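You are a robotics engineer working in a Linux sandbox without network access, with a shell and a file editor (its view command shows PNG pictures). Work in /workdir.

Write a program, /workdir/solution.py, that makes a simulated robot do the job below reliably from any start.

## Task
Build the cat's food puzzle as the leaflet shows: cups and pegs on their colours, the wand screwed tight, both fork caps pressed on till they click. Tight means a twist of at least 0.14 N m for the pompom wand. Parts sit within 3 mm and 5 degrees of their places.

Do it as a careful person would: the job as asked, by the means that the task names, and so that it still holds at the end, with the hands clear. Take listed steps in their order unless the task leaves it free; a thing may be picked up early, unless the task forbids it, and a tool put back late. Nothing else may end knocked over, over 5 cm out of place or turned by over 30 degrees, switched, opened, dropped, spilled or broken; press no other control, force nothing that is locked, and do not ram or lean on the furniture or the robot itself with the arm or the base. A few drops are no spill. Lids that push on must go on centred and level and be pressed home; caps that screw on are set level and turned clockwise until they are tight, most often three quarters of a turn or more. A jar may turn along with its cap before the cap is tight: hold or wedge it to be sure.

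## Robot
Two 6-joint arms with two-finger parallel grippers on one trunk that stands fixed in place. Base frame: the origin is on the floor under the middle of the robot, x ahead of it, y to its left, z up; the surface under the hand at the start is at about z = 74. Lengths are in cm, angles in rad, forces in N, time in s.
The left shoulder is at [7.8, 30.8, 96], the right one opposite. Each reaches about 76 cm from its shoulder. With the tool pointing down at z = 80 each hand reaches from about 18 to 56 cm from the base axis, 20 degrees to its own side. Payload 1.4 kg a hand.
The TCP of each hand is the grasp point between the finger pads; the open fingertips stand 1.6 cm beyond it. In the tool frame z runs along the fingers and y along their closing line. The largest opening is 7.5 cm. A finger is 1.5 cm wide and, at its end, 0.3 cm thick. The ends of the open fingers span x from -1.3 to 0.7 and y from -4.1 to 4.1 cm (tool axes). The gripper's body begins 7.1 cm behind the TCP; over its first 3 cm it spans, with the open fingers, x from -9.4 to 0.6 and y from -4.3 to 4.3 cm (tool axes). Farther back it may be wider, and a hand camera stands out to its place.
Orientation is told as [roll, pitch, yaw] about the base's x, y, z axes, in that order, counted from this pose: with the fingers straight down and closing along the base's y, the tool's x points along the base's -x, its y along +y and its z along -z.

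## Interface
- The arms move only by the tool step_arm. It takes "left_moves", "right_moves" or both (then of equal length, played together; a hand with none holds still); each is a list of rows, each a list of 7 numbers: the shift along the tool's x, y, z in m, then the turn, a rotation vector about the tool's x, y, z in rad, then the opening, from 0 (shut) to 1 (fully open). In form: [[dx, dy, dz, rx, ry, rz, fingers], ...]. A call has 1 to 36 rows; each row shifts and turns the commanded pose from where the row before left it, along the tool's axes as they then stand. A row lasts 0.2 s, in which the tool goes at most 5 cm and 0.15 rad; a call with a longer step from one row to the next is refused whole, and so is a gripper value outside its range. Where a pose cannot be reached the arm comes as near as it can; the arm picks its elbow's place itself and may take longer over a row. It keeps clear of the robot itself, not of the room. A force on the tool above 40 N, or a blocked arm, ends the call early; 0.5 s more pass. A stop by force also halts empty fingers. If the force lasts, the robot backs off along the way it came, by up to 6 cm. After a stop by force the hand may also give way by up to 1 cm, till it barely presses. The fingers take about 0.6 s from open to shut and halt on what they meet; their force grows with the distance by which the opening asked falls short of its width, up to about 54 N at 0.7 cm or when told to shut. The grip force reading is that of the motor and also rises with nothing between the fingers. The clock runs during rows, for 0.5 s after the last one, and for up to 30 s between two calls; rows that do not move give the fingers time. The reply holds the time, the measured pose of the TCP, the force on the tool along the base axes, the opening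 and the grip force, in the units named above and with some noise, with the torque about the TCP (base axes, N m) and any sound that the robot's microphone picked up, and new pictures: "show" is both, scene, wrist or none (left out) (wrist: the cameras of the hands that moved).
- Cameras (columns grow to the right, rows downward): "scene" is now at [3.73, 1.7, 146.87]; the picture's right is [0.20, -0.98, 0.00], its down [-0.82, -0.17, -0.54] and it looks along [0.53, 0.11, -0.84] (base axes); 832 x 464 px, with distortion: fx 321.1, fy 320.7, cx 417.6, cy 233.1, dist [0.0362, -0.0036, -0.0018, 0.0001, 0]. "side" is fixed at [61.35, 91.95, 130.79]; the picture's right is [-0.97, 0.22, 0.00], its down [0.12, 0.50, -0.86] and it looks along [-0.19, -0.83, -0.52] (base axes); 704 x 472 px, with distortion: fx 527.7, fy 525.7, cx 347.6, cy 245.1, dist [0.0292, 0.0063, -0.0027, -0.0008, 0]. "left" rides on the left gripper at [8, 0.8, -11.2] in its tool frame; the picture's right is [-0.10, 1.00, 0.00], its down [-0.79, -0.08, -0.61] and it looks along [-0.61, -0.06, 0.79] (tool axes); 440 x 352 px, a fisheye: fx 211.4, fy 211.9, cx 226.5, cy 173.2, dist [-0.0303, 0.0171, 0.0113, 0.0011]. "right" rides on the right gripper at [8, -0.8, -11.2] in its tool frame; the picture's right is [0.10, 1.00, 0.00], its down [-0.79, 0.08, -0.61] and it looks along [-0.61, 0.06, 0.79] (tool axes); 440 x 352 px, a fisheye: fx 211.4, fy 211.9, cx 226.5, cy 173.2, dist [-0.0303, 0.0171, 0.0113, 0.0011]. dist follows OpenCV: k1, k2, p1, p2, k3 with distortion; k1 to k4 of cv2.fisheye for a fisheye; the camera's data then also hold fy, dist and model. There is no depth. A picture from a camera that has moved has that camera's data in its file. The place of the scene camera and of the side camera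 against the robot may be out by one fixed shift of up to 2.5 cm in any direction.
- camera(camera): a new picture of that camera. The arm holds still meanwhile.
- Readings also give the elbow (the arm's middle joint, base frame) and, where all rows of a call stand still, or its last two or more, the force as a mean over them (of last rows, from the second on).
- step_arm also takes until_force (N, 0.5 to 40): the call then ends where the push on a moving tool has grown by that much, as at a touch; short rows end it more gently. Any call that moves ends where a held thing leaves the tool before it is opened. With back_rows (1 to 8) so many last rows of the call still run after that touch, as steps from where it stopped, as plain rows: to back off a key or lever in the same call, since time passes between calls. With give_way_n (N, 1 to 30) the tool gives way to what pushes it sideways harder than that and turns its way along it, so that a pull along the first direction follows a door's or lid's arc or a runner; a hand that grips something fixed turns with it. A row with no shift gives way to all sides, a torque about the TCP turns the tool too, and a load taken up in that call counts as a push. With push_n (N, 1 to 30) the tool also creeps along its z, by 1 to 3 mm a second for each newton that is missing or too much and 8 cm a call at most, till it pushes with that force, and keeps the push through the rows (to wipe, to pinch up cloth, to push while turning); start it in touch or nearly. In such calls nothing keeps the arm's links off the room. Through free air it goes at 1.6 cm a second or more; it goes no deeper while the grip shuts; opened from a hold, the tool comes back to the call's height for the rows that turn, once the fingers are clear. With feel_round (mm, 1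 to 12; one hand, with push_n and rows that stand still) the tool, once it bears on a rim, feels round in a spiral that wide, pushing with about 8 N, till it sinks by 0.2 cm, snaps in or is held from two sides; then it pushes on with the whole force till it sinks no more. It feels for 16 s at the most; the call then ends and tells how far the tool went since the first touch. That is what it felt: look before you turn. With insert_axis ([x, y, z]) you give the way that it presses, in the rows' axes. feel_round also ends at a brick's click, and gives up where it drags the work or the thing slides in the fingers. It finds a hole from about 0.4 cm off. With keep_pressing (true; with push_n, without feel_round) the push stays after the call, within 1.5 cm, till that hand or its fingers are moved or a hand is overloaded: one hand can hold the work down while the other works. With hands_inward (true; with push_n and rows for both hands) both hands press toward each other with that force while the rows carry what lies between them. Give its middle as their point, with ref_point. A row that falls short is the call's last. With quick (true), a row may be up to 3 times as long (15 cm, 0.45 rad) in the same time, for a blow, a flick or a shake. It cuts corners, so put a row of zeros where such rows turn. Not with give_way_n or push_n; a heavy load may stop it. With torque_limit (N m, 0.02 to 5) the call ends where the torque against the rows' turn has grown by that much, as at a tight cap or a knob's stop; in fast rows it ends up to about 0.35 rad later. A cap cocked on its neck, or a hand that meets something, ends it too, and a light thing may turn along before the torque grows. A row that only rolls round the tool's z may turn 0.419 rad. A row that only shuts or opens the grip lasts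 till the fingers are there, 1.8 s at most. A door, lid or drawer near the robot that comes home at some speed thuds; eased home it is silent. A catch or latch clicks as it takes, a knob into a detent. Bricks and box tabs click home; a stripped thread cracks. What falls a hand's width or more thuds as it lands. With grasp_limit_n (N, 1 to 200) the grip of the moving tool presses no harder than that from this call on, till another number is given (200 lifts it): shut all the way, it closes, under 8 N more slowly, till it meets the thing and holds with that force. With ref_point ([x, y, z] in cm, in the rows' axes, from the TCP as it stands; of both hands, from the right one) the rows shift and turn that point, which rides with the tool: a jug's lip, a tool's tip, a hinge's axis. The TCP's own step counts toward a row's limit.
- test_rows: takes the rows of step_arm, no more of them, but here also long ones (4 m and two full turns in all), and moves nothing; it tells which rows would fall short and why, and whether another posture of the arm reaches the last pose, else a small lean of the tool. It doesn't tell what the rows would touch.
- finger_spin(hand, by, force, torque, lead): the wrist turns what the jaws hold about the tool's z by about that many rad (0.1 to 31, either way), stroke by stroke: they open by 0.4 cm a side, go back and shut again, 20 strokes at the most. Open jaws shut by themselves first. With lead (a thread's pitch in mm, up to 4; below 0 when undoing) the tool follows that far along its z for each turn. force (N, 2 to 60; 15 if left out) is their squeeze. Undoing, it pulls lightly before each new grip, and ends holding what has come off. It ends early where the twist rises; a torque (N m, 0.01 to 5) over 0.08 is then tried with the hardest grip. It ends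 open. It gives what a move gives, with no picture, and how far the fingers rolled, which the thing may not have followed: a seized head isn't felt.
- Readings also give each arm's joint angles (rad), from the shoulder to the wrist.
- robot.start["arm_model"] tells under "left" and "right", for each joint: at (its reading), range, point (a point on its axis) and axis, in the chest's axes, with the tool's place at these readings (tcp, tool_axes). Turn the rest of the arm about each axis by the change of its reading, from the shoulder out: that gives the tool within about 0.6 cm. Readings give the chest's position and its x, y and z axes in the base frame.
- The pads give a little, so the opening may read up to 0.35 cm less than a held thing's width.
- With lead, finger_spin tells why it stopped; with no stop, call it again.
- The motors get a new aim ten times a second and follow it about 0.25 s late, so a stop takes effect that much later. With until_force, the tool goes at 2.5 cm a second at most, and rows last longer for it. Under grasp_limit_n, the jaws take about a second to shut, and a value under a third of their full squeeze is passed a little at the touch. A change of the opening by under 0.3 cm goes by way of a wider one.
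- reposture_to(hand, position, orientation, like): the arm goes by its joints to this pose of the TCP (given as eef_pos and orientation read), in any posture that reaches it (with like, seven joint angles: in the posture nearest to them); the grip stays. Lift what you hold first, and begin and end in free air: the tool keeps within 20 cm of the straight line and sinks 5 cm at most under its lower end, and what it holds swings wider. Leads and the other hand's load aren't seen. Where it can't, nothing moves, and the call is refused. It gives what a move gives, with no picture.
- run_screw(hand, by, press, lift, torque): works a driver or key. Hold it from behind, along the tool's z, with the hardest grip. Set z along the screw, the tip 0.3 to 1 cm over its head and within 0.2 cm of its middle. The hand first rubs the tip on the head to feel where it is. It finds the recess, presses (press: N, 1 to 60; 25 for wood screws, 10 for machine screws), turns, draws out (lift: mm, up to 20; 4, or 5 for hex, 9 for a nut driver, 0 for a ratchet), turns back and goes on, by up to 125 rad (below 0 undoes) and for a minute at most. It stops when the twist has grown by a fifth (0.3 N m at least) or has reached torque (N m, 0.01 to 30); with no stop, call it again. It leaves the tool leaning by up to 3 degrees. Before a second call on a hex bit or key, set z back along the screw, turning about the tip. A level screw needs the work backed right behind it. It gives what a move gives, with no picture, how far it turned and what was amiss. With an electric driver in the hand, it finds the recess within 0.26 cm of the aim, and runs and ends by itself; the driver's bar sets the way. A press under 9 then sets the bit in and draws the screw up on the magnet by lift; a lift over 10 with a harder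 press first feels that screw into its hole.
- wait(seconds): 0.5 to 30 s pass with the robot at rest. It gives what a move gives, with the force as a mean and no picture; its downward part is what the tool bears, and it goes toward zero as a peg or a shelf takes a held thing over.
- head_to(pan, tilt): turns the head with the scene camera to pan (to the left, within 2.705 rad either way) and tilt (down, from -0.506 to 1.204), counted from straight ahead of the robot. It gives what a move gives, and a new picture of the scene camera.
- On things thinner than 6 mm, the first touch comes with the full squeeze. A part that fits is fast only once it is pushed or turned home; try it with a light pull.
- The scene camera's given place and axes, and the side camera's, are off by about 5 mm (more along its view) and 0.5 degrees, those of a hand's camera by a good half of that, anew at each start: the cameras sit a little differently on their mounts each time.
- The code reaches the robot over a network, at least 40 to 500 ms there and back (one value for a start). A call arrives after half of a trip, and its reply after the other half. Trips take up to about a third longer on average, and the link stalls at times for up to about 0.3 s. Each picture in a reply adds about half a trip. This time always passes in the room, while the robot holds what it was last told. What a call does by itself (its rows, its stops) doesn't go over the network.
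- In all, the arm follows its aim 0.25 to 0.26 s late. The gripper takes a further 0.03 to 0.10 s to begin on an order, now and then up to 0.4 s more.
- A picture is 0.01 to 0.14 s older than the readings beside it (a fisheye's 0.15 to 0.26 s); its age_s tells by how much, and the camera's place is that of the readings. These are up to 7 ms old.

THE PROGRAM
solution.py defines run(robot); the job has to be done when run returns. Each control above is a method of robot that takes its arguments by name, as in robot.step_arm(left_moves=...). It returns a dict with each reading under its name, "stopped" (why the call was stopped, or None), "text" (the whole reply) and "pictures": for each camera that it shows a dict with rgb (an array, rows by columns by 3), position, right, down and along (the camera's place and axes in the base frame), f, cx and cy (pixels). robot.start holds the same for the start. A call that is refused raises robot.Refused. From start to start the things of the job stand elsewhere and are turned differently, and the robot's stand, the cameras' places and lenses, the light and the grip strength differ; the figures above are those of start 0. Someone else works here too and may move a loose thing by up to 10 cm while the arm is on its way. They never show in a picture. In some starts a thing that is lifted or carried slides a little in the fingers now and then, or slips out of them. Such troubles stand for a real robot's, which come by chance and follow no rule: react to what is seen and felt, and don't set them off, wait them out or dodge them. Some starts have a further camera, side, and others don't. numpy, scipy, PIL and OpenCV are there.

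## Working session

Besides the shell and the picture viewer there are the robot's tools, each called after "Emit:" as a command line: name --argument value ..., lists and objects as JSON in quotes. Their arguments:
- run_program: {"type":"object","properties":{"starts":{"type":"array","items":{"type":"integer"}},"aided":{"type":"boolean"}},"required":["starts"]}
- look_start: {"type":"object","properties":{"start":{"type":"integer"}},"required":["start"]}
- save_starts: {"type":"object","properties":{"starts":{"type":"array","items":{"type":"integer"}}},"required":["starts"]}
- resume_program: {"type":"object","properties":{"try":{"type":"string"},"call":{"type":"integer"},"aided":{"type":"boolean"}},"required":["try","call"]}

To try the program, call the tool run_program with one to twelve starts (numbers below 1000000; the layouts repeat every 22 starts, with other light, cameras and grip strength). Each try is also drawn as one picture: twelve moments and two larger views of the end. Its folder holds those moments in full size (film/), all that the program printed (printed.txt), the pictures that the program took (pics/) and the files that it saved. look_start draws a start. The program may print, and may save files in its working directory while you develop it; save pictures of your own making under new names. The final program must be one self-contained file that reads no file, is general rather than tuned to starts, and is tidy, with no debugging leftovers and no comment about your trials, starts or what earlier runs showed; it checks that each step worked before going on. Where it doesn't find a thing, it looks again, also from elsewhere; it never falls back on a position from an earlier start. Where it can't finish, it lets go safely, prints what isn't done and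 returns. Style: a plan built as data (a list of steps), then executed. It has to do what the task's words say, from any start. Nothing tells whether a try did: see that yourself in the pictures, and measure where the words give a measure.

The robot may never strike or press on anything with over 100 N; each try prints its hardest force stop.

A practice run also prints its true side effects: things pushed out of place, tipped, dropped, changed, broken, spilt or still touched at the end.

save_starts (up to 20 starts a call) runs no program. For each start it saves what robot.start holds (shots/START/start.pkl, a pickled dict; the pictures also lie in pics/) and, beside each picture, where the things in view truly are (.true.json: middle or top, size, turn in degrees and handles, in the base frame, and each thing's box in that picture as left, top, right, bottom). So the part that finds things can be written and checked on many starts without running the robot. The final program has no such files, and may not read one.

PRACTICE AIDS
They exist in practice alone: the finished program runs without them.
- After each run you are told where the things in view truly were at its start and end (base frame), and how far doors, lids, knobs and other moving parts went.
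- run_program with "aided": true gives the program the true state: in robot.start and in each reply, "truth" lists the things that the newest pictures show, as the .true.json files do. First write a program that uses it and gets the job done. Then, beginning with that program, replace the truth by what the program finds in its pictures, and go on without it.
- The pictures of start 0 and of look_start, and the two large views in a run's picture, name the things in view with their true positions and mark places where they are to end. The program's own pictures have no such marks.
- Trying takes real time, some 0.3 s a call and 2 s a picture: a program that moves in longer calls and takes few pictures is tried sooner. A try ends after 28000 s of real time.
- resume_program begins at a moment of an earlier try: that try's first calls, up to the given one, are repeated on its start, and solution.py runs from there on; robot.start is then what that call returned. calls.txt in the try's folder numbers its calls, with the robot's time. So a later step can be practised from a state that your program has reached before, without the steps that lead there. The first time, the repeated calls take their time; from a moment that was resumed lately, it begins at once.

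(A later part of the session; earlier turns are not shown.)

```bash
cd /workdir; cp -r src /tmp/src_037; python3 dev/ins.py 037
```

```text
## wand 12 first-try 10
66:44 t37 w2.6 |s6N|s5Y*; 69:78 t37 w2.6 |s4Y*; 70:62 t30 w2.6 |s7N|s5Y*; 77:76 t37 w2.6 |s4Y*; 79:31 t30 w2.6 |s4Y*; 81:29 t37 w2.6 |s4Y*; 82:55 t30 w2.6 |s4Y*; 83:26 t30 w2.6 |s6Y*; 84:25 t50 w2.6 |s5Y*; 85:47 t30 w2.7 |s4Y*; 86:65 t60 w2.6 |s6Y*; 87:51 t37 w2.6 |s5Y*
## fork 28 first-try 14
66:163 t37 w3.5 |s1Y*; 66:210 t10 w3.5 |s3Y*; 69:173 t55 w0.9 |s2Y*; 69:219 t37 w3.5 |s9r5Y*; 70:152 t37 w3.5 |; 70:160 t32 w3.5 |s1Y*; 70:190 t10 w3.5 |; 70:198 t8 w3.5 |s11r7Y*; 77:205 t55 w3.5 |s3Y*; 77:232 t60 w0.9 |s2N|s16r-3Y*; 79:101 t0 w3.5 |s11r6Y*; 79:133 t10 w3.5 |s1Y*; 81:114 t10 w3.5 |s-1Y*; 81:139 t37 w3.5 |s0Y*; 82:131 t44 w3.5 |s14r7Y*; 82:164 t15 w3.5 |s8r6Y*; 83:100 t37 w0.9 |s-0Y*; 83:125 t44 w3.6 |s9r5Y*; 84:118 t44 w3.5 |s11r5Y*; 84:151 t20 w3.5 !fingers; 84:179 t44 w0.9 |s-0Y*; 85:119 t37 w3.5 |s2Y*; 85:146 t0 w3.5 |s10r8|s9r7Y*; 86:187 t55 w3.5 |s11r3Y*; 86:215 t0 w3.5 -s0Y*; 86:240 t55 w3.5 |s-1Y*; 87:165 t50 w3.5 |s0Y*; 87:214 t15 w3.5 !fingers
## drum 11 first-try 11
66:253 t17 w4.9 -s-2Y*; 69:256 t49 w4.9 |s-0Y*; 70:233 t40 w4.8 |s-1Y*; 77:282 t30 w4.3 -s11Y*; 79:162 t30 w4.9 |s-1Y*; 81:164 t46 w4.3 |s-2Y*; 82:202 t15 w4.9 |s-1Y*; 83:159 t17 w4.3 |s-2Y*; 84:209 t31 w4.9 |s-1Y*; 85:223 t15 w4.9 |s-1Y*; 86:267 t48 w4.9 |s-1Y*
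## cap 27 first-try 18
66:276 t10 w4.1 h-*; 66:303 t37 w4.1 h|*; 69:283 t10 w4.1 h-h-h-h-!on; 69:390 t0 w4.1 h-*; 69:434 t38 w4.1 h|*; 70:267 t20 w4.1 h|*; 70:323 t30 w4.1 h!fingers; 70:385 t37 w1.5 h-*; 70:403 t30 w4.1 h|*; 77:330 t56 w4.1 h|*; 77:373 t30 w4.1 h|h|*; 79:193 t44 w4.1 h|*; 79:223 t10 w4.1 h|h|*; 81:228 t44 w4.1 h-; 81:230 t51 w4.1 h-*; 81:270 t20 w4.1 h|h|h|*; 82:252 t10 w4.1 h|h|*; 83:193 t37 w4.1 h-*; 83:218 t10 w4.1 h|*; 84:238 t44 w4.1 h|*; 84:270 t20 w4.1 h|*; 85:253 t0 w4.1 h|*; 85:279 t30 w4.1 h|; 85:284 t31 w4.1 h-*; 86:298 t15 w4.1 h|*; 86:324 t37 w4.1 h|!place; 86:363 t15 w4.1 h|*
## short peg 31 first-try 13
66:329 t50 w1.5 |; 66:333 t47 w1.5 |s-0Y*; 66:368 t54 w1.4 |s2Y*; 69:467 t50 w1.4 |s-0Y*; 69:934 t50 w1.4 |s11r6Y*; 70:428 t50 w1.5 !fingers; 70:485 t44 w1.4 |!fingers; 70:504 t20 w1.4 |; 70:510 t27 w1.4 |s1Y*; 77:417 t37 w1.5 |s10r7Y*; 79:292 t0 w1.5 -; 79:294 t7 w1.5 -s0Y*; 79:317 t30 w1.5 |s3Y*; 81:340 t0 w1.4 -; 81:345 t10 w1.4 -s14r7N-s14r6Y*; 81:388 t0 w1.4 -; 81:392 t7 w1.4 -s11r6Y*; 82:303 t44 w1.5 |s14r2Y*; 82:344 t54 w1.4 |s2Y*; 83:244 t10 w1.5 -s8r6Y*; 84:314 t20 w1.4 !fingers; 84:330 t20 w1.4 |s1Y*; 84:369 t54 w1.4 |s0Y*; 85:311 t44 w1.4 |s2Y*; 85:337 t44 w1.4 |s1Y*; 86:395 t37 w1.4 |s2Y*; 86:420 t44 w1.4 |; 86:425 t45 w1.4 |s10r6Y*; 87:240 t37 w1.4 |s3Y*; 87:266 t37 w1.4 ||*; 87:292 t37 w1.4 |s9r7Y*
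## tall peg 42 first-try 29
66:400 t44 w1.4 |s10r7Y*; 66:428 t44 w1.4 |s-0Y*; 66:456 t37 w1.5 |s0Y*; 69:496 t50 w1.4 |s9r5Y*; 69:527 t44 w1.5 |s2Y*; 69:551 t44 w1.4 |s2Y*; 70:541 t30 w1.5 |s0Y*; 70:566 t44 w1.5 |s1Y*; 70:593 t50 w1.5 |s1Y*; 77:454 t50 w1.4 |s2Y*; 77:484 t44 w1.4 |s8r3Y*; 77:516 t44 w1.5 |s10r6Y*; 79:342 t20 w1.5 |s-0Y*; 79:369 t20 w1.4 |s13r10|s12r9|s0Y*; 79:450 t30 w1.4 |!was; 79:458 t30 w1.4 |s-1Y*; 79:491 t20 w1.4 |s2Y*; 81:420 t30 w1.5 |s2Y*; 81:445 t30 w1.4 |s2Y*; 81:470 t37 w1.5 |s2Y*; 82:370 t44 w1.4 |s2Y*; 82:393 t50 w1.4 |s0Y*; 82:422 t55 w1.5 |s11r6Y*; 83:268 t10 w1.4 |s3Y*; 83:291 t10 w1.5 |s2Y*; 83:321 t10 w1.4 |s2Y*; 84:394 t37 w1.4 |s1Y*; 84:427 t44 w1.5 |s14r15|; 84:456 t45 w1.5 |s3Y*; 84:485 t50 w1.4 |; 84:489 t43 w1.4 |!place; 84:497 t41 w1.4 |s2Y*; 84:527 t60 w1.4 |s1Y*; 85:364 t20 w1.4 |s3Y*; 85:396 t30 w1.4 |s1Y*; 85:426 t37 w1.4 |s2Y*; 86:452 t50 w1.4 |s2Y*; 86:480 t55 w1.4 |s10r7Y*; 86:504 t50 w1.5 |s16r6Y*; 87:328 t50 w1.4 |s2Y*; 87:352 t44 w1.4 |s2Y*; 87:376 t44 w1.4 |s11r6Y*
## fence 45 first-try 31
66:483 t44 w0.5 |s-0Y*; 66:506 t10 w0.5 |s0Y*; 66:534 t10 w0.5 |s0Y*; 69:611 t44 w0.5 |s2Y*; 69:639 t20 w0.5 |s3Y*; 69:665 t20 w0.5 |s12r7Y*; 70:624 t44 w0.5 |s-0Y*; 70:648 t20 w0.5 |s2Y*; 70:673 t30 w0.5 !fingers; 70:687 t44 w0.5 |s1Y*; 77:544 t44 w0.5 |s1Y*; 77:567 t20 w0.5 |s2Y*; 77:596 t10 w0.5 |s-0Y*; 79:524 t10 w0.5 |s2Y*; 79:551 t20 w0.5 |s2Y*; 79:579 t20 w0.6 |s1Y*; 81:497 t10 w0.5 |s1Y*; 81:530 t10 w0.5 !fingers; 81:544 t10 w0.5 !fingers; 81:559 t10 w0.5 |s2Y*; 81:594 t20 w0.5 |; 81:603 t23 w0.5 |; 81:613 t21 w0.5 |s-0Y*; 82:447 t44 w0.5 |s2Y*; 82:474 t37 w0.5 |s2Y*; 82:501 t44 w0.5 |s13r1Y*; 83:352 t44 w0.5 |s3Y*; 83:378 t20 w0.5 |; 83:384 t16 w0.5 |; 83:388 t19 w0.5 |s12r6Y*; 83:414 t20 w0.5 |s-0Y*; 84:558 t44 w0.5 |s1Y*; 84:606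 t30 w0.5 |s12r3Y*; 84:636 t61 w0.5 |s12r13|s11r4Y*; 85:454 t44 w0.5 |s1Y*; 85:481 t10 w0.5 !fingers; 85:520 t10 w0.5 |s2Y*; 85:546 t30 w0.5 |s-0Y*; 86:531 t44 w0.5 |s2Y*; 86:553 t30 w0.5 |s1Y*; 86:576 t30 w0.5 |s0Y*; 87:401 t44 w0.5 |s2Y*; 87:424 t20 w0.5 |s0Y*; 87:449 t10 w0.5 |; 87:453 t7 w0.5 |s1Y*
## cup 45 first-try 26
66:560 t30 w4.0 |s8r7Y*; 66:589 t0 w4.0 |s1Y*; 66:615 t0 w4.0 |s9r6Y*; 69:691 t0 w4.1 |s0Y*; 69:716 t55 w4.1 |s1Y*; 69:741 t0 w4.1 |s0Y*; 70:714 t0 w4.0 -s14r14-s15r14-s10f1Y*; 70:775 t0 w4.0 |; 70:783 t0 w4.0 |s1Y*; 70:819 t0 w4.1 |s6Y*; 77:621 t20 w4.1 |s3Y*; 77:653 t0 w4.1 |s1Y*; 77:683 t30 w4.0 |s6Y*; 79:609 t30 w4.1 |s2Y*; 79:638 t0 w4.0 !fingers; 79:655 t15 w4.1 |s11r10|s8r4Y*; 79:705 t0 w4.1 |s11r7Y*; 81:641 t30 w4.1 |s-1Y*; 81:666 t20 w4.1 |s2Y*; 81:693 t10 w4.1 |s7Y*; 82:532 t0 w4.0 -*; 82:554 t0 w4.0 -s14r14-s13r8-!fingers; 82:602 t0 w4.0 |; 82:606 t3 w4.0 |s1N!way; 82:654 t10 w4.0 |s1Y*; 82:680 t0 w4.0 |s-1Y*; 82:712 t37 w4.1 |s6Y*; 83:439 t0 w4.1 -s4Y*; 83:458 t0 w4.0 -s12r12-s13r10-s14f13-s14r10-s12r11!place; 83:553 t10 w4.0 |s1Y*; 83:580 t0 w4.1 |s1Y*; 84:680 t55 w4.1 |!place; 84:712 t55 w4.0 |; 84:717 t56 w4.0 |!place; 84:771 t44 w4.0 |s11r3Y*; 84:827 t44 w4.1 |s3Y*; 85:577 t0 w4.0 -s10r6Y*; 85:605 t0 w4.0 |s8r5Y*; 85:631 t44 w4.0 |s-0Y*; 86:605 t0 w4.1 |s2Y*; 86:635 t44 w4.0 |s1Y*; 86:666 t0 w4.0 -s6Y*; 87:480 t0 w4.0 |s9r10|s2Y*; 87:527 t20 w4.1 |s2Y*; 87:550 t0 w4.0 |s2Y*
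## lid 35 first-try 24
66:649 t0 w1.4 |s0Y*; 66:674 t0 w1.4 |s1Y*; 66:699 t10 w1.4 |s0Y*; 69:767 t0 w1.3 |s1Y*; 69:795 t0 w1.4 !fingers; 69:808 t10 w1.3 |s0Y*; 69:831 t20 w1.4 |s3r-0Y*; 70:845 t0 w1.4 -s2Y*; 70:869 t10 w1.4 |s1Y*; 70:894 t20 w1.4 |s0Y*; 77:713 t10 w1.4 |s3r-0Y*; 77:740 t20 w1.4 |s0Y*; 77:764 t30 w1.4 |s2Y*; 79:732 t37 w1.3 |s2Y*; 79:757 t20 w1.4 |s1Y*; 79:782 t10 w1.3 |s2Y*; 81:720 t37 w1.4 |s2Y*; 81:744 t37 w1.4 |s3r0Y*; 81:769 t50 w1.4 |s3r-1Y*; 82:743 t0 w1.4 |s2Y*; 82:768 t10 w1.4 |s0Y*; 82:792 t10 w1.4 |s3r-1Y*; 83:611 t20 w1.4 |s2Y*; 83:637 t20 w1.4 |s0Y*; 83:665 t30 w1.4 |s2Y*; 85:663 t10 w1.3 |!was; 85:690 t0 w1.4 |s1Y*; 85:715 t10 w1.4 |s3r0Y*; 85:744 t30 w1.4 |s3r-2Y*; 86:690 t0 w1.4 |s2Y*; 86:717 t0 w1.4 |s2Y*; 86:745 t20 w1.4 |s0Y*; 87:576 t0 w1.4 |s1Y*; 87:601 t0 w1.4 |s3r-1Y*; 87:630 t37 w1.3 |s5r2Y*
```

View /workdir/runs/037_start66/film.png

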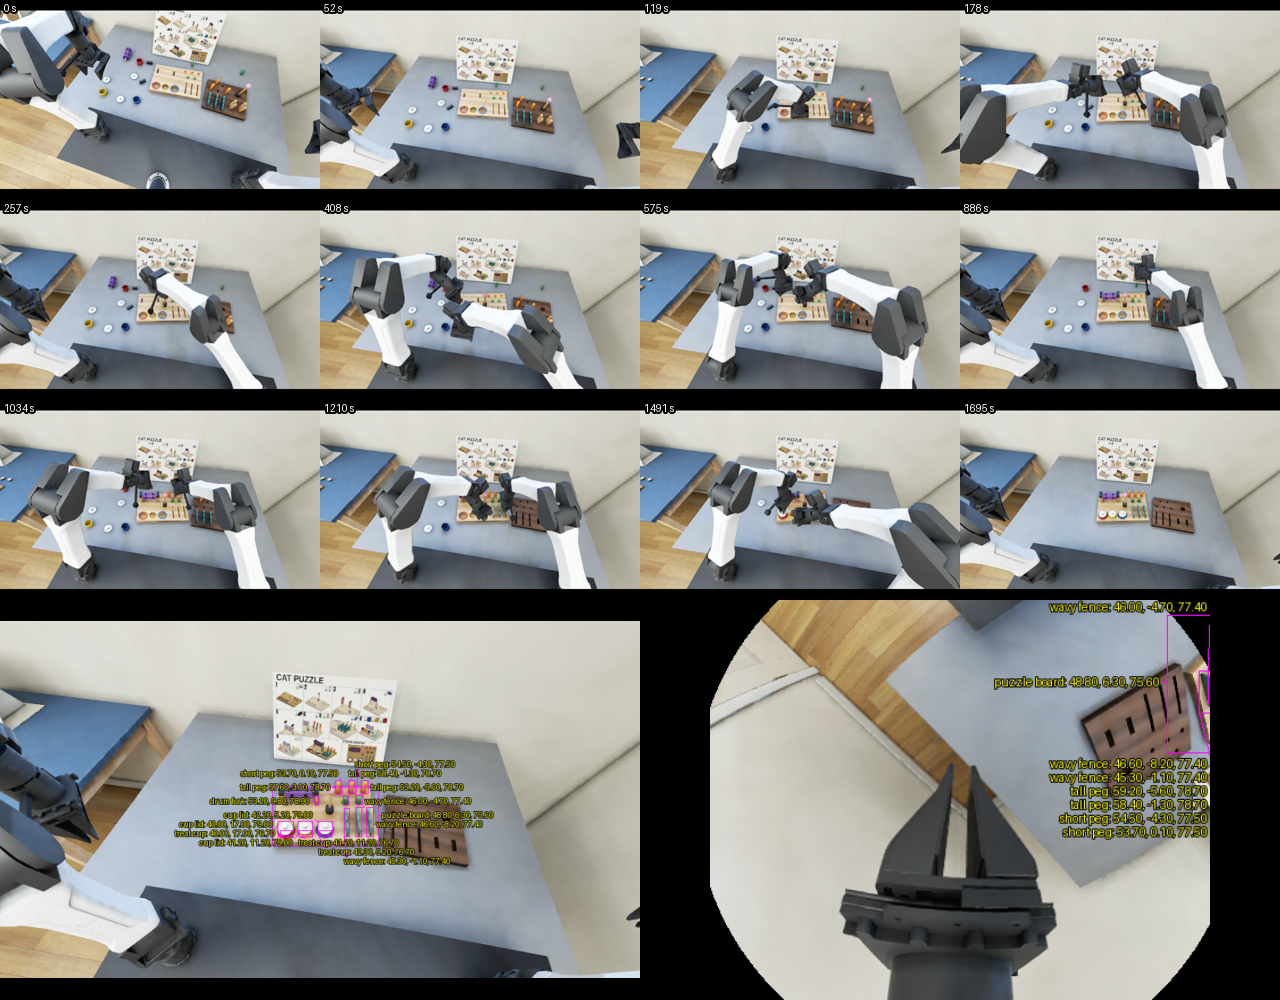

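```bash
cd /workdir; for s in 82 87 77; do echo "#### $s"; ./sk 037_start$s; done
```

```text
#### 82
 20 = examine 0.58 (43.9 -37.7 74.8 y93 l90); 20 = best_drag right [0.0 0.0 -21.3]d [-67.2 -26.5 0.0]mm; 44 ~ step_arm right hand out of reach approached as far as the arm can: row 1 (row 1: the arm can't take that; 48 = drag_board miss [0.0 0.0 2.8]d [10.0 10.6 0.0]mm; 48 = best_drag stay; 48 wand r g3 t30 w2.7>board 1.6 0.2 ; 124 fork r g18 t44 w3.6>board -2.6 5.0 ; 156 fork r g12 t15 w3.6>board -13.6 5.0 ; 193 drum l g3 t30 w4.9>board -8.1 5.0 ; 194 Changed: the drum lies a little otherwise; 194 drum l g2 t15 w4.9>board -8.1 5.0 ; 227 cap l g8 t50 w4.2>table 54.0 36.0 ; 244 cap l g3 t10 w4.2>board -13.6 5.0 ; 289 = next_carry none; 289 Trouble: no way to get at a part for the caps; 292 = next_carry none; 292 Trouble: no way to get at a part for the caps; 293 short peg r g7 t44 w1.6>board 7.0 3.6 ; 324 short peg l90 r g3 t52 w1.6>board 11.4 3.6 ; 327 Trouble: the short peg is not where it was; 332 = examine 0.55 (44.1 -37.3 74.8 y139 l90); 332 short peg l90 r g5 t60 w1.6>board 11.4 3.6 ; 333 Trouble: the short peg is not where it was; 337 = examine 0.55 (43.7 -37.2 74.8 y106 l90); 337 short peg l90 r g20 t54 w1.6>board 11.4 3.6 ; 361 tall peg l g7 t44 w1.6>board 4.8 8.0 ; 386 tall peg r g8 t50 w1.6>board 9.2 8.0 ; 413 tall peg r g9 t55 w1.6>board 13.6 8.0 ; 440 fence r g7 t44 w0.6>board 6.6 -4.8 ; 465 fence r g6 t37 w0.6>board 10.2 -4.8 ; 494 fence r g7 t44 w0.6>board 13.8 -4.8 ; 522 cup l g2 t0 w4.1>board -12.2 -6.6 ; 543 cup l g2 t0 w4.1>board -12.2 -6.6 ; 588 ~ step_arm stopped in row 1 (left hand): the held thing left the tool; the commanded pose is now the meas; 589 Trouble: the cup slipped out of the fingers; 595 = examine 0.69 (31.4 1.7 75.8 y-122 l21); 595 cup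 l21 r g2 t0 w4.1>board -12.2 -6.6 ; 634 ~ step_arm stopped in row 20 (right hand): the force on the tool passed its limit at 58 N (the readings a; 634 Trouble: the arm was stopped on its way; 646 cup r g3 t10 w4.1>board -12.2 -6.6 ; 673 cup l g2 t0 w4.1>board -6.2 -6.6 ; 698 cup l g4 t20 w4.1>board -0.2 -6.6 ; 700 ~ step_arm stopped in row 31 (left hand): the force on the tool passed its limit at 40 N (the readings ar; 700 Trouble: the arm was stopped on its way; 703 cup l g5 t30 w4.1>board -0.2 -6.6 ; 704 Changed: the cup lies a little otherwise; 704 cup l g6 t37 w4.1>board -0.2 -6.6 ; 734 lid l g2 t0 w1.6>board -12.2 -6.6 ; 759 lid l g2 t0 w1.6>board -6.2 -6.6 ; 761 Changed: the lid lies a little otherwise; 761 lid l g3 t10 w1.6>board -6.2 -6.6 ; 785 lid l g4 t20 w1.6>board -0.2 -6.6 ; 786 Changed: the lid lies a little otherwise; 786 lid l g3 t10 w1.6>board -0.2 -6.6 ; 810 inspect ; 819 Trouble: not every part is in its place; 822 = next_carry none; 822 Trouble: no way to get at a part for the caps; 823 = next_carry none; 823 Trouble: no way to get at a part for the caps; 824 inspect ; 832 END cpu 521 wall 3277;
#### 87
 18 = best_drag left [0.0 0.0 6.0]d [-44.8 10.7 0.0]mm; 40 = drag_board miss [0.0 0.0 -1.5]d [8.4 -3.1 0.0]mm; 40 = best_drag stay; 40 wand r g4 t37 w2.7>board 1.6 0.2 ; 120 ~ step_arm stopped in row 15 (right hand): the held thing left the tool; the commanded pose is now the me; 140 fork r g13 t0 w3.6>table 27.0 -9.0 ; 156 fork l g19 t50 w3.6>board -2.6 5.0 ; 183 fork r g13 t0 w3.6>table 30.0 0.0 ; 205 fork l g12 t15 w3.6>board -13.6 5.0 ; 216 ~ step_arm stopped in row 9 (left hand): the held thing left the tool; the commanded pose is now the meas; 217 Trouble: the fork slipped out of the fingers; 223 = examine 0.35 (49.1 5.3 75.8 y-127 l77); 231 = examine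 0.61 (53.8 10.7 75.6 y147 l92); 231 = next_carry none; 231 Trouble: no way to get at a part for the forks; 233 = next_carry none; 233 Trouble: no way to get at a part for the forks; 234 short peg r g6 t37 w1.6>board 7.0 3.6 ; 257 short peg r g7 t44 w1.6>board 11.4 3.6 ; 259 Changed: the short peg lies a little otherwise; 259 short peg r g6 t37 w1.6>board 11.4 3.6 ; 283 short peg r g6 t37 w1.6>board 11.4 3.6 ; 321 tall peg r g8 t50 w1.6>board 4.8 8.0 ; 344 tall peg r g7 t44 w1.6>board 9.2 8.0 ; 367 tall peg r g7 t44 w1.6>board 13.6 8.0 ; 395 fence r g7 t44 w0.6>board 6.6 -4.8 ; 418 fence r g4 t20 w0.6>board 10.2 -4.8 ; 442 fence r g3 t10 w0.6>board 13.8 -4.8 ; 474 cup l g2 t0 w4.1>board -12.2 -6.6 ; 519 cup l g4 t20 w4.1>board -6.2 -6.6 ; 544 cup l g2 t0 w4.1>board -0.2 -6.6 ; 568 lid l g2 t0 w1.6>board -12.2 -6.6 ; 594 lid l g3 t10 w1.6>board -6.2 -6.6 ; 595 Changed: the lid lies elsewhere; 595 lid l g2 t0 w1.6>board -6.2 -6.6 ; 622 lid l g6 t37 w1.6>board -0.2 -6.6 ; 649 inspect ; 657 Trouble: not every part is in its place; 659 = next_carry none; 659 Trouble: no way to get at a part for the forks; 660 = next_carry none; 660 Trouble: no way to get at a part for the forks; 661 inspect ; 668 Trouble: not every part is in its place; 670 END cpu 344 wall 2501;
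#### 77
 21 = examine 0.34 (66.1 -20.9 74.8 y125 l90); 29 = examine 0.57 (62.0 -6.5 74.1 y-86 l19); 29 = best_drag left [0.0 0.0 18.6]d [-27.6 -4.1 0.0]mm; 47 = drag_board miss [0.0 0.0 -4.9]d [-4.4 -8.5 0.0]mm; 47 = best_drag left [0.0 0.0 -2.0]d [-18.8 22.1 0.0]mm; 69 = drag_board miss [0.0 0.0 0.7]d [9.4 -9.7 0.0]mm; 69 = best_drag stay; 69 wand r g4 t37 w2.7>board 1.6 0.2 ; 177 fork r g13 t0 w3.6>table 27.0 0.0 ; 195 fork l g20 t55 w3.6>board -2.6 5.0 ; 224 fork r g10 t60 w1.0>board -13.6 5.0 ; 273 drum l g23 t33 w4.5>board -8.1 5.0 ; 305 cap l g8 t50 w4.2>board -2.6 5.0 ; 322 cap l g9 t55 w4.2>board -2.6 5.0 ; 350 cap l g2 t0 w4.2>table 27.0 18.0 ; 366 cap l g0 t30 w4.2>board -13.6 5.0 ; 409 short peg r g6 t37 w1.6>board 7.0 3.6 ; 439 short peg l19 r g11 t44 w1.6>board 11.4 3.6 ; 441 Trouble: the short peg is not where it was; 446 = examine 0.57 (65.8 -20.6 74.7 y51 l88); 446 tall peg r g8 t50 w1.6>board 4.8 8.0 ; 476 tall peg r g7 t44 w1.6>board 9.2 8.0 ; 507 tall peg r g7 t44 w1.6>board 13.6 8.0 ; 533 = next_carry none; 533 Trouble: no way to get at a part for the pegs; 536 = next_carry none; 536 Trouble: no way to get at a part for the pegs; 537 fence r g7 t44 w0.6>board 6.6 -4.8 ; 561 fence r g4 t20 w0.6>board 10.2 -4.8 ; 589 fence r g3 t10 w0.6>board 13.8 -4.8 ; 615 cup l g4 t20 w4.1>board -12.2 -6.6 ; 643 cup l g2 t0 w4.1>board -6.2 -6.6 ; 673 cup l g5 t30 w4.1>board -0.2 -6.6 ; 706 lid l g3 t10 w1.6>board -12.2 -6.6 ; 731 lid l g4 t20 w1.6>board -6.2 -6.6 ; 757 lid l g5 t30 w1.6>board -0.2 -6.6 ; 782 inspect ; 790 Trouble: not every part is in its place; 792 = next_carry none; 792 Trouble: no way to get at a part for the pegs; 793 = next_carry none; 793 Trouble: no way to get at a part for the pegs; 794 inspect ; 806 Trouble: not every part is in its place; 808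 END cpu 542 wall 2984;
```

```bash
cd /workdir; for s in 83 84 70; do echo "#### $s"; ./sk 037_start$s; done
```

```text
#### 83
 20 = best_drag stay; 20 wand r g3 t30 w2.7>board 1.6 0.2 ; 92 fork r g6 t37 w1.0>board -2.6 5.0 ; 118 fork r g18 t44 w3.6>board -13.6 5.0 ; 150 drum l g23 t33 w4.5>board -8.1 5.0 ; 185 cap l g6 t37 w4.2>board -13.6 5.0 ; 209 cap l g3 t10 w4.2>board -2.6 5.0 ; 237 short peg r g3 t10 w1.6>board 7.0 3.6 ; 261 tall peg r g3 t10 w1.6>board 4.8 8.0 ; 285 tall peg r g3 t10 w1.6>board 9.2 8.0 ; 312 tall peg r g3 t10 w1.6>board 13.6 8.0 ; 339 = next_carry none; 339 Trouble: no way to get at a part for the pegs; 342 = next_carry none; 342 Trouble: no way to get at a part for the pegs; 343 fence l g7 t44 w0.6>board 6.6 -4.8 ; 370 fence r g4 t20 w0.6>board 10.2 -4.8 ; 408 fence r g4 t20 w0.6>board 13.8 -4.8 ; 431 cup l g2 t0 w4.1>board -12.2 -6.6 ; 452 cup l g2 t0 w4.1>board -6.2 -6.6 ; 497 ~ step_arm the left tool went since the first touch: [-0.03 0.02 -0.01]; 533 Trouble: the cup does not go into its place; 545 cup l g3 t10 w4.1>board -6.2 -6.6 ; 571 cup l g2 t0 w4.1>board -0.2 -6.6 ; 602 lid l g4 t20 w1.6>board -12.2 -6.6 ; 631 lid l g4 t20 w1.6>board -6.2 -6.6 ; 656 lid l g5 t30 w1.6>board -0.2 -6.6 ; 681 inspect ; 690 Trouble: not every part is in its place; 692 = next_carry none; 692 Trouble: no way to get at a part for the pegs; 693 = next_carry none; 693 Trouble: no way to get at a part for the pegs; 694 inspect ; 703 Trouble: not every part is in its place; 705 END cpu 348 wall 2562;
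#### 84
 17 = best_drag stay; 17 wand r g6 t50 w2.7>board 1.6 0.2 ; 112 fork r g18 t44 w3.6>board -2.6 5.0 ; 143 fork r g15 t20 w3.6>board -13.6 5.0 ; 152 ~ step_arm stopped in row 9 (right hand): the held thing left the tool; the commanded pose is now the mea; 153 Trouble: the fork slipped out of the fingers; 158 = examine 0.74 (44.2 -26.3 77.9 y-70 l107); 158 fork l107 r g40 t90 w1.0 HANDED>board -13.6 5.0 ; 165 hand_over right; 198 drum l g3 t30 w4.9>board -8.1 5.0 ; 229 cap l g7 t44 w4.2>board -13.6 5.0 ; 260 cap l g4 t20 w4.2>board -2.6 5.0 ; 262 Changed: the cap lies elsewhere; 262 cap l g4 t20 w4.2>board -2.6 5.0 ; 290 short peg l g3 t10 w1.6>board 7.0 3.6 ; 300 Trouble: the short peg slipped out of the fingers; 301 ~ step_arm stopped in row 1 (left hand): the held thing left the tool; the commanded pose is now the meas; 307 = examine 0.75 (40.0 -3.0 74.0 y-1); 307 short peg l g4 t20 w1.6>board 7.0 3.6 ; 315 ~ step_arm heard: thud stopped in row 10 (left hand): the held thing left the tool; the commanded pose is; 316 Trouble: the short peg slipped out of the fingers; 322 = examine 0.75 (40.3 -3.2 74.0 y56); 322 short peg l g4 t20 w1.6>board 7.0 3.6 ; 348 short peg r g13 t54 w1.6>board 11.4 3.6 ; 349 Changed: the short peg lies a little otherwise; 349 short peg r g20 t54 w1.6>board 11.4 3.6 ; 351 Trouble: the short peg is not where it was; 360 = examine 0.85 (69.8 0.0 74.0 y33); 360 short peg l g13 t54 w1.6>board 11.4 3.6 ; 388 tall peg r g6 t37 w1.6>board 4.8 8.0 ; 419 tall peg r g7 t44 w1.6>board 9.2 8.0 ; 471 tall peg r g9 t55 w1.6>board 13.6 8.0 ; 473 Trouble: the tall peg is not where it was; 478 = examine 0.77 (61.3 -15.7 74.1 y-86 l8); 478 tall peg l8 r g8 t50 w1.6>board 13.6 8.0 ; 496 Trouble: the tall peg can't be brought over its place; 520 tall peg r g10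 t60 w1.6>board 13.6 8.0 ; 547 fence l g18 t44 w0.6>board 13.8 -4.8 ; 583 fence r g2 t0 w0.6>table 30.0 0.0 ; 597 fence l g27 t30 w0.6>board 6.6 -4.8 ; 628 fence l g21 t60 w0.6>board 10.2 -4.8 ; 673 cup r g9 t55 w4.1>board -0.2 -6.6 ; 692 Trouble: the cup can't be brought over its place; 705 cup r g9 t55 w4.1>board -0.2 -6.6 ; 724 Trouble: the cup can't be brought over its place; 730 Changed: the cup slid in the fingers; 735 Trouble: the cup can't be brought over its place; 738 ~ step_arm stopped in row 7 (right hand): the held thing left the tool; the commanded pose is now the mea; 739 Trouble: the cup slipped out of the fingers; 745 = examine 0.77 (32.9 3.1 74.0 y19); 745 cup l g4 t20 w4.1>table 30.0 -12.0 ; 761 cup r g7 t44 w4.1>board -12.2 -6.6 ; 791 cup r g9 t55 w4.1>board -0.2 -6.6 ; 799 ~ step_arm stopped in row 5 (right hand): the held thing left the tool; the commanded pose is now the mea; 800 Trouble: the cup slipped out of the fingers; 805 = examine 0.74 (33.4 2.8 74.0 y-179); 805 cup r g9 t55 w4.1>board -0.2 -6.6 ; 821 cup l g7 t44 w4.1>board -6.2 -6.6 ; 849 cup r g9 t55 w4.1>board -0.2 -6.6 ; 868 cup r g9 t55 w4.1>board -0.2 -6.6 ; 882 = next_carry none; 882 END cpu 502 wall 3211;
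#### 70
 24 = examine 0.65 (59.3 -27.4 74.8 y-88 l90); 24 = best_drag right [0.0 0.0 -16.9]d [-40.6 -1.0 0.0]mm; 55 = drag_board miss [0.0 0.0 1.9]d [-2.6 12.7 0.0]mm; 55 = best_drag stay; 55 wand r g3 t30 w2.7>board 1.6 0.2 ; 144 fork r g17 t37 w3.6>board -2.6 5.0 ; 183 fork r g14 t10 w3.6>board -13.6 5.0 ; 223 drum l g4 t40 w4.9>board -8.1 5.0 ; 258 cap l g4 t20 w4.2>board -13.6 5.0 ; 269 ~ step_arm right hand out of reach approached as far as the arm can: row 6 (row 6: the arm would meet the; 271 ~ step_arm right hand out of reach approached as far as the arm can: row 1 (row 1: the arm would meet the; 296 cap l g15 t20 w1.6>table 45.0 45.0 ; 314 cap l g5 t30 w4.2>board -2.6 5.0 ; 324 ~ step_arm heard: thud stopped in row 18 (left hand): the held thing left the tool; the commanded pose is; 325 Trouble: the cap slipped out of the fingers; 330 = examine 0.71 (38.4 15.2 75.8 y71 l159); 330 cap l159 r g30 t130 w4.2 HANDED>board -2.6 5.0 ; 333 Trouble: the cap is not where it was; 338 = examine 0.72 (38.5 15.5 75.7 y75 l136); 338 cap l136 l g23 t165 w4.2 HANDED>table 27.0 -12.0 ; 344 hand_over left; 355 Trouble: the other hand did not get hold of the cap; 355 shed ; 364 = examine 0.73 (27.0 -11.8 75.5 y-63 l180); 364 cap l180 r g35 t180 w1.6 HANDED>board -2.6 5.0 ; 370 hand_over right; 397 cap l g5 t30 w4.2>board -2.6 5.0 ; 420 short peg r g8 t50 w1.6>board 7.0 3.6 ; 429 ~ step_arm stopped in row 9 (right hand): the held thing left the tool; the commanded pose is now the mea; 430 Trouble: the short peg slipped out of the fingers; 436 = examine 0.48 (65.1 -47.2 74.8 y108 l90); 463 short peg l90 r g31 t135 w1.6 HANDED>board 7.0 3.6 ; 471 hand_over right; 490 Trouble: the short peg slipped out of the fingers; 491 ~ step_arm stopped in row 1 (left hand): the held thing left the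 tool; the commanded pose is now the meas; 497 = examine 0.78 (48.4 3.7 75.1 y90 l10); 497 short peg l10 l g4 t20 w1.6>board 7.0 3.6 ; 532 tall peg r g5 t30 w1.6>board 4.8 8.0 ; 559 tall peg r g7 t44 w1.6>board 9.2 8.0 ; 584 tall peg r g8 t50 w1.6>board 13.6 8.0 ; 611 = next_carry none; 611 Trouble: no way to get at a part for the pegs; 615 = next_carry none; 615 Trouble: no way to get at a part for the pegs; 616 fence r g7 t44 w0.6>board 6.6 -4.8 ; 641 fence r g4 t20 w0.6>board 10.2 -4.8 ; 666 fence r g5 t30 w0.6>board 13.8 -4.8 ; 674 ~ step_arm stopped in row 7 (right hand): the held thing left the tool; the commanded pose is now the mea; 675 Trouble: the fence slipped out of the fingers; 681 = examine 0.67 (43.1 -33.1 74.0 y115); 681 fence r g7 t44 w0.6>board 13.8 -4.8 ; 705 cup l g2 t0 w4.1>board -12.2 -6.6 ; 763 ~ step_arm the left tool went since the first touch: [-0.14 0.13 -1.01] stopped in row 3 (left hand): it ; 767 cup l g2 t0 w4.1>board -6.2 -6.6 ; 809 cup l g2 t0 w4.1>board -0.2 -6.6 ; 837 lid l g2 t0 w1.6>board -12.2 -6.6 ; 862 lid l g3 t10 w1.6>board -6.2 -6.6 ; 887 lid l g4 t20 w1.6>board -0.2 -6.6 ; 913 inspect ; 927 Trouble: not every part is in its place; 929 = next_carry none; 929 Trouble: no way to get at a part for the pegs; 930 = next_carry none; 930 Trouble: no way to get at a part for the pegs; 931 inspect ; 949 Trouble: not every part is in its place; 951 END cpu 679 wall 3733;
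```

```bash
cd /workdir; for s in 66 69 79 81 85 86; do echo "#### $s"; ./sk 037_start$s | tr ';' '\n' | grep -Ev '>board|best_drag|drag_board|^ *$' | cut -c1-80 | tr '\n' ';'; echo; done
```

```text
#### 66
 135 fork r g14 t10 w3.6>table 27.0 9.0 ; 180 fork r g14 t10 w3.6>table 27.0 9.0 ; 228 Changed: the drum lies elsewhere; 229 Changed: the drum lies a little otherwise; 229 drum l g13 t55 w4.9>table 54.0 45.0 ; 715 inspect ; 725 END cpu 312 wall 2357;
#### 69
 37 = examine 0.42 (49.3 39.1 78.0 y-16 l146); 50 = examine 0.19 (48.2 40.2 74.6 y-85 l41); 194 fork r g13 t0 w3.6>table 30.0 0.0 ; 371 Trouble: the cap does not click on; 406 cap l g2 t0 w4.2>table 30.0 0.0 ; 569 = next_carry none; 569 Trouble: no way to get at a part for the pegs; 575 = examine 0.55 (51.2 -16.5 74.8 y25 l89); 576 Trouble: the short peg is not where it was; 582 = examine 0.53 (51.2 -16.5 74.8 y-134 l90); 583 Trouble: the short peg is not where it was; 589 = examine 0.51 (51.2 -16.5 74.7 y26 l88); 590 Trouble: the short peg is not where it was; 596 = examine 0.57 (51.2 -16.5 74.7 y28 l88); 597 Trouble: the short peg is not where it was; 602 = examine 0.56 (51.2 -16.5 74.7 y28 l88); 796 ~ step_arm stopped in row 7 (left hand): the held thing left the tool; the commanded pose is now the meas; 797 Trouble: the lid slipped out of the fingers; 802 = examine 0.67 (46.9 46.3 74.0 y3); 849 inspect ; 857 Trouble: not every part is in its place; 861 Trouble: the short peg is not where it was; 866 = examine 0.49 (51.1 -16.6 74.8 y-161 l91); 867 = examine 0.00 None; 880 = examine 0.31 (55.4 1.6 74.2 y61 l33); 884 = examine 0.27 (53.0 -8.9 77.9 y-96 l142); 906 = examine 0.31 (52.0 -1.2 80.0 y169 l160); 917 hand_over right; 956 inspect ; 965 END cpu 757 wall 3825;
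#### 79
 258 ~ step_arm right hand out of reach approached as far as the arm can: row 26; 458 Trouble: the board is not where it was; 630 Changed: the cup lies elsewhere; 640 ~ step_arm heard: thud stopped in row 17 (left hand): the held thing left t; the commanded pose is; 641 Trouble: the cup slipped out of the fingers; 648 = examine 0.66 (25.5 37.0 74.0 y-108); 801 inspect ; 811 END cpu 418 wall 2886;
#### 81
 189 cap l g2 t0 w4.2>table 42.0 15.0 ; 196 ~ step_arm stopped in row 7 (left hand): the held thing left the tool; the commanded pose is now the meas; 197 Trouble: the cap slipped out of the fingers; 206 = examine 0.73 (39.4 37.6 74.0 y-4); 206 cap l g2 t0 w4.2>table 42.0 15.0 ; 245 cap l g5 t30 w4.2>table 27.0 -21.0 ; 532 ~ step_arm heard: thud stopped in row 11 (right hand): the held thing left ; the commanded pose i; 533 Trouble: the fence slipped out of the fingers; 538 = examine 0.78 (51.6 -32.2 74.8 y89 l14); 545 ~ step_arm heard: thud stopped in row 11 (right hand): the held thing left ; the commanded pose i; 546 Trouble: the fence slipped out of the fingers; 551 = examine 0.66 (52.3 -24.2 74.5 y90); 787 inspect ; 796 END cpu 393 wall 2930;
#### 85
 192 drum l g13 t55 w4.9>table 45.0 33.0 ; 482 Trouble: the fence slipped out of the fingers; 486 ~ step_arm stopped in row 1 (right hand): the held thing left the tool; the commanded pose is now the mea; 495 = examine 0.38 (51.5 -4.5 78.8 y-26 l122); 512 = examine 0.66 (49.7 -8.8 75.8 y-5 l10); 669 Trouble: the board is not where it was; 762 inspect ; 772 END cpu 405 wall 2802;
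#### 86
 205 fork r g13 t0 w3.6>holder 3.5 -5.0 ; 291 Changed: the cap lies a little otherwise; 340 Trouble: the cap can't be brought over its place; 764 inspect ; 779 END cpu 307 wall 2613;
```

```bash
cd /workdir; cat dev/ov.py; ls runs/037_start69/o | grep -E '^0(0[0-9]|5[789]|86)' | tr '\n' ' '; ls runs/037_start82/o | grep -E '^0(02|3[23])' | tr '\n' ' '; ls runs/037_start77/o | grep -E '^0(02|44)' | tr '\n' ' '; cat src/e_find.py; grep -n -A5 'def peg_shape' src/b_shapes.py
```

```text
import sys,glob,cv2,numpy as np
# ov.py cols scale run:start:from[-to][:pattern] ...
ims=[]
for x in sys.argv[3:]:
    r,s,n,*p=x.split(':'); a,b=(n.split('-')+[n])[:2]
    for f in sorted(glob.glob(f'/workdir/runs/0{r}_start{s}/o/*{p[0] if p else ""}*.jpg')):
        if int(a)<=int(f.split('/')[-1][:4])<=int(b) and ('head' not in f or p):
            im=cv2.imread(f); k=float(sys.argv[2])*(540/im.shape[0] if 'head' not in f else 1); ims.append(cv2.resize(im,None,fx=k,fy=k,interpolation=cv2.INTER_AREA))
cols=int(sys.argv[1]); print(len(ims))
h=max(i.shape[0] for i in ims); w=max(i.shape[1] for i in ims)
ims=[cv2.copyMakeBorder(i,0,h-i.shape[0],0,w-i.shape[1],0) for i in ims]
while len(ims)%cols: ims.append(ims[0]*0)
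cv2.imwrite('/workdir/v/a.png',np.vstack([np.hstack(ims[i:i+cols]) for i in range(0,len(ims),cols)]))
0037_fallen_short_peg.jpg 0050_fallen_short_peg.jpg 0053_head.jpg 0071_spot_wand.jpg 0082_load_wand.jpg 0085_load_wand.jpg 0093_load_wand.jpg 0575_fallen_short_peg.jpg 0575_head.jpg 0582_fallen_short_peg.jpg 0582_head.jpg 0589_fallen_short_peg.jpg 0589_head.jpg 0596_fallen_short_peg.jpg 0596_head.jpg 0866_fallen_short_peg.jpg 0020_fallen_short_peg.jpg 0020_head.jpg 0324_left_short_peg.jpg 0332_fallen_short_peg.jpg 0332_head.jpg 0337_fallen_short_peg.jpg 0337_head.jpg 0338_spot_short_peg.jpg 0021_fallen_short_peg.jpg 0029_fallen_short_peg.jpg 0029_head.jpg 0446_fallen_short_peg.jpg 0446_head.jpg 0447_spot_tall_peg.jpg # ----------------------------------------------------------------------------- finding things

ROUND = ("wand", "short peg", "tall peg", "cup", "lid")
CELL = 0.3
AREA = np.stack(np.meshgrid(np.arange(17, 86, CELL), np.arange(-64, 76, CELL), indexing="ij"), -1)
LEVELS = TABLE + np.array([0, HOLDER_TOP, BOARD_TOP])


def upright(T):
    return T[2, 2] > 0.95


def standing(kind, x, y, yaw=0.0):
    return at(x, y, TABLE - SHAPES[kind].corners[:, 2].min(), yaw)


def blobs(view, colour, radius, height, things):
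    """Points at a height over the table where a patch of this colour and about this radius shows that the things don't explain.

    Each comes with its strength, the strongest first."""
    points = np.dstack([AREA, np.full(AREA.shape[:2], TABLE + height)])
    pixels = view.project(points)
    tones = view.sample(pixels, view.tones, cv2.INTER_LINEAR)
    shown = (view.shows(pixels) & ((points - view.eye) @ view.T[:3, 2] > 0))[::2, ::2]
    things, hit, due = things + view.hands, np.full(shown.shape, -1), np.zeros(shown.shape + (3,))
    _, hit[shown], due[shown] = cast(view.eye, unit(points[::2, ::2][shown] - view.eye), things, 0.6)
    bare = shown & (hit < 0) & (abs(AREA[::2, ::2] - (50, 8)) < (26, 52)).all(-1)
    if not bare.any():
        return []
    light, wanted = np.median((tones[::2, ::2] - tone(due))[bare], 0), tone(np.array(COLOURS[colour])) - tone(due)
    blind = ~shown | (np.linalg.norm(wanted, axis=-1) < 0.15) | np.array([t.vague or t.kind == "leaflet" for t in things] + [False])[hit]
    blind = cv2.dilate(np.uint8(blind), np.ones((3, 3)))
    due, wanted, blind = (cv2.resize(a, tones.shape[1::-1], interpolation=cv2.INTER_NEAREST) for a in (tone(due), wanted, blind))
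    seen = tones - light - due
    along = np.sum(seen * unit(wanted), -1)
    like = np.clip(along / (np.linalg.norm(wanted, axis=-1) + 1e-6), 0, 1) * np.clip(along / (np.linalg.norm(seen, axis=-1) + 0.02), 0, 1) ** 6
    like = np.float32(like * (blind == 0))
    stands_out = cv2.GaussianBlur(like, (0, 0), 0.6 * radius / CELL) - cv2.GaussianBlur(like, (0, 0), 1.3 * radius / CELL)
    peaks = (stands_out == cv2.dilate(stands_out, np.ones((9, 9)))) & (stands_out > 0.02)
    return sorted(zip(stands_out[peaks], points[peaks]), key=lambda entry: -entry[0])


def mark_of(part):
    """What a part is spotted by: a colour, the radius of its patch, and the patch's middle on the part."""
    if part.kind == "wand":
        return "pink", 1.4, part.shape.solids[-1].middle
    return part.colour, min(2.6, 0.7 * part.shape.radius), part.shape.middle


def sightings(view, part, things, near=None, within=np.inf):
    """Points on the table, the board or the holder where a part may be, with their strengths. Those near a given point come first."""
    things, found = [t for t in things if t is not part], []
    for strength, point in blobs(view, *mark_of(part)[:2], 1.2, things)[:25]:
        ray = unit(point - view.eye)
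        ground = view.eye + ray * cast(view.eye, ray[None], [t for t in things if t.kind in World.SLOTS])[0][0]
        point = view.on_level(view.project(point), ground[2] + 1.2)
        off = 0.0 if near is None else norm((point - near)[:2])
        if off < within and np.hypot(point[0] - 6, abs(point[1]) - 30) < 84:
            found.append((strength / (1 + off / 25), point))
    return sorted(found, key=lambda entry: -entry[0])


def pivoted(spread, lever):
    """Twists of a pose that turn it about the point which lies by lever behind its origin."""
    return np.r_[spread[:3], spread[3:] + np.cross(spread[:3].T, lever).T]


def best_pose(views, thing, things, guesses, spread, tries=60, keep=3, pivot=np.zeros(3)):
    """Tries out guesses of a thing's pose, each within its spread, and fits the likeliest. Returns the best score and pose."""
    probe, rough, fitted = Thing(thing.kind, thing.shape, thing.colour), [], [(0.0, None)]
    things = [t for t in things if t is not thing]
    for guess in guesses:
        probe.T, about = guess, apply(guess, pivot)
        weights, score = seek([outline(view, probe, things) for view in views], about, spread, tries, 3)
        twist = spread @ weights
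        rough.append((score, shifted(turned(guess, twist[:3], about), twist[3:])))
    for _, probe.T in sorted(rough, key=lambda entry: -entry[0])[:keep]:
        fit(views, probe, things, pivoted(spread, -probe.T[:3, :3] @ pivot), (3, 2))
        fitted.append((shown_well(views, probe, things), probe.T))
    return max(fitted, key=lambda entry: entry[0])


def find_standing(view, part, things, near=None, within=14.0):
    """Looks for a part that stands on the table. Returns the best score and pose."""
    found, height = [(0.0, None)], apply(standing(part.kind, 0, 0), mark_of(part)[2])[2]
    seen = sightings(view, part, things, near, np.inf if near is None else within)
    for point in [point for strength, point in seen if strength > 0.04 and point[2] < TABLE + 1.5][:12 if part.kind in ROUND else 6]:
        place = view.on_level(view.project(point), height)[:2]
        guesses = [standing(part.kind, *place, k * math.pi / 8) for k in range(1 if part.kind in ROUND else 8)]
        found.append(best_pose([view], part, things, guesses, level_freedom(0.22 * part.shape.radius, 0.15), keep=4))
        if found[-1][0] > 0.65:
            break
    return max(found, key=lambda entry: entry[0])


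def tumbles(kind):
    """Ways in which a part may have come to lie."""
    if kind in ROUND:
        leans = [ry(a * DEG) for a in range(0, 181, 30)]
    else:
        ups = [up for up in itertools.product((-1, 0, 1), repeat=3) if up[:2] > (0, 0)]
        leans = [np.eye(3), DOWN] + [rot(aligning(np.array(up), UP)) for up in ups]
    return [rz(yaw * DEG) @ R for R in leans for yaw in range(0, 360 if abs(R[2, 2]) < 0.99 else 1 if kind in ROUND else 180, 30)]


def come_to_rest(part, T, things):
    """A measured pose, made level and set on the ground if it nearly is so, or if nothing is there to prop the part up."""
    if part.kind == "drum":
        T = max((T @ pose(rx(k * 60 * DEG)) for k in range(6)), key=lambda spun: spun[2, 2])
    points = apply(T, np.concatenate([solid.points for solid in part.shape.solids]))
    alone = all(t is part or t.shape.distance(apply(inv(t.T), points)).min() > 0.7 for t in things)
    axis = T[:3, abs(T[2, :3]).argmax()] * np.sign(T[2, abs(T[2, :3]).argmax()])
    if angle(axis, UP) < (28 if alone and (part.kind != "lid" or T[2, 2] > 0.8) else 7) * DEG:
        T = turned(T, aligning(axis, UP), apply(T, part.shape.middle))
    above = apply(T, part.shape.corners)[:, 2].min() - LEVELS[:1 if alone else 3]
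    return raised(T, -above[abs(above).argmin()]) if alone or abs(above).min() < 0.4 or above[0] < 0 else T


def find_fallen(views, points, part, things):
    """Looks for a part in any pose, in two pictures that show it at these points. Returns the best score and pose."""
    across = [np.eye(3) - np.outer(ray, ray) for ray in (unit(point - view.eye) for view, point in zip(views, points))]
    middle = np.linalg.solve(sum(across) + 0.02 * np.eye(3), sum(A @ view.eye for A, view in zip(across, views)) + 0.02 * points[0])
    mark, size = mark_of(part)[2], 0.15 + 0.1 * part.shape.radius
    things = [t for t in things if t is not part and norm(t.middle - middle) < t.shape.radius + 14]
    guesses = [pose(R, middle - R @ mark) for R in tumbles(part.kind)]
    guesses = [raised(T, max(0, TABLE - apply(T, part.shape.corners)[:, 2].min())) for T in guesses]
    spread = np.diag([0.14] * 3 + [size] * 3)
    score, T = best_pose(views, part, things, guesses, spread, 150, 12, mark)
    if T is not None:
        flips = [T @ turned(np.eye(4), math.pi * axis, part.shape.middle) for axis in np.r_[np.zeros((1, 3)), np.eye(3)[:2]]]
        score, T = max((score, T), best_pose(views, part, things, flips, spread / 2, 600, 3, mark), key=lambda entry: entry[0])
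    return score, None if T is None else come_to_rest(part, T, things)


HOLLOW = 0.15
MOUTHS = {"cap": np.array([(x, y, 0) for x in np.linspace(-0.5, 0.5, 9) for y in np.linspace(-1.6, 1.6, 9)]),
          "cup": np.array([(*p, 3.0) for r in (0.4, 0.9, 1.3, 1.6, 1.8) for p in circle(r, 16)])}


def hollowness(view, part, T, things):
    """How unevenly a picture is shaded where a part at this pose has its mouth; not a number if that side doesn't show."""
    local = MOUTHS[part.kind]
    points = apply(T, local)
    pixels, sight = view.project(points), points - view.eye
    hindrances = [t for t in things if t is not part] + view.hands
    shown = view.shows(pixels) & (cast(view.eye, unit(sight), hindrances, 0.25)[0] > np.linalg.norm(sight, axis=1) - 0.3)
    if shown.mean() < 0.8 or unit(sight.mean(0)) @ unit(apply(T, part.shape.middle) - points.mean(0)) < 0.38:
        return np.nan
    shade, slope = view.sample(pixels[shown], view.tones, cv2.INTER_LINEAR)[:, 2], np.c_[local[shown, :2], np.ones(shown.sum())]
    return 1.3 * np.std(shade - slope @ np.linalg.lstsq(slope, shade, rcond=None)[0])


def find_mouth(views, part, T, things):
    """Turns the pose of a hollow part over so that its mouth is on the side where a picture shows it, or else on one that none shows."""
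    overturns = [turned(np.eye(4), np.array([0, a * DEG, 0]), part.shape.middle) for a in range(0, 360, 90 if part.kind == "cap" else 180)]
    marks = np.full(len(overturns), np.nan)
    for view in views:
        score, seen = best_pose([view], part, things, [T], np.diag([0.03] * 3 + [0.2] * 3), 300)
        if score > 0.4:
            marks = np.fmax(marks, [hollowness(view, part, seen @ M, things) for M in overturns])
        if np.any(marks > HOLLOW):
            break
    poses = T @ np.array(overturns)
    return poses[np.where(np.isnan(marks), HOLLOW - 0.01 + 0.01 * poses[:, 2, 2], marks).argmax()]


def find_base(view, base, parts):
    """Looks for the board or the holder, with the larger parts that stand on it. Returns the best score and pose."""
    solids = base.shape.solids + [Solid(apply(p.local, p.shape.solids[0].corners), p.colour) for p in parts
                                  if p.carrier is base and p.kind in ("fence", "fork", "drum", "cup")]
    probe, found, view = Thing(base.kind, Shape(solids, base.shape.patches), base.colour), [(0.0, None)], copy.copy(view)
    places, view.hands = [point[:2] for _, point in blobs(view, base.colour, 9, 2, []) if abs(point[1]) < 60], []
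    for place in places[:6]:
        guesses = [at(*place, TABLE, yaw) for yaw in np.arange(0, 2 * math.pi, 12 * DEG)]
        spread = np.c_[level_freedom(2, 0.07)[:, :3], np.r_[0, 0, 0, 1.5 * unit(guesses[0][:3, 3] - view.eye)]]
        score, T = best_pose([view], probe, [], guesses, spread, 150)
        if T is not None:
            guesses = [at(T[0, 3], T[1, 3], TABLE, heading(T) + k * math.pi / 2) for k in range(4)]
            found += [(score, T), best_pose([view], probe, [], guesses, spread * [1, 2, 2, 1], 2000)]
        if max(score for score, _ in found) > 0.65:
            break
    score, T = max(found, key=lambda entry: entry[0])
    return score, None if T is None else at(T[0, 3], T[1, 3], TABLE, heading(T))


def find_leaflet(view, leaflet, things):
    guesses = [at(x, y, TABLE) for x in range(58, 86, 6) for y in range(-24, 41, 8)]
    return best_pose([view], leaflet, things, guesses, level_freedom(3, 0.1), 150)


168:def peg_shape(height):
169-    return Shape([lathe([(0.37, 0), (0.46, 0.15), (0.46, 1.25)], n=24), lathe([(0.78, 1.25), (0.78, height - 0.26), (0.54, height)])])
170-
171-
172-def finger_shape(s):
173-    cuts = [(1.4, -0.42, 0.25), (0.8, -1.0, 0.41), (-0.5, -2.06, 0.56), (-2.5, -3.1, 1.23), (-4.4, -5.8, 2.08)]
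```

```bash
cd /workdir; python3 dev/ov.py 2 0.62 37:69:37:fallen 37:69:582:fallen 37:82:20:fallen 37:82:332:fallen 37:77:21:fallen 37:77:446:fallen 37:70:24:fallen 37:70:436:fallen
```

```text
8
```

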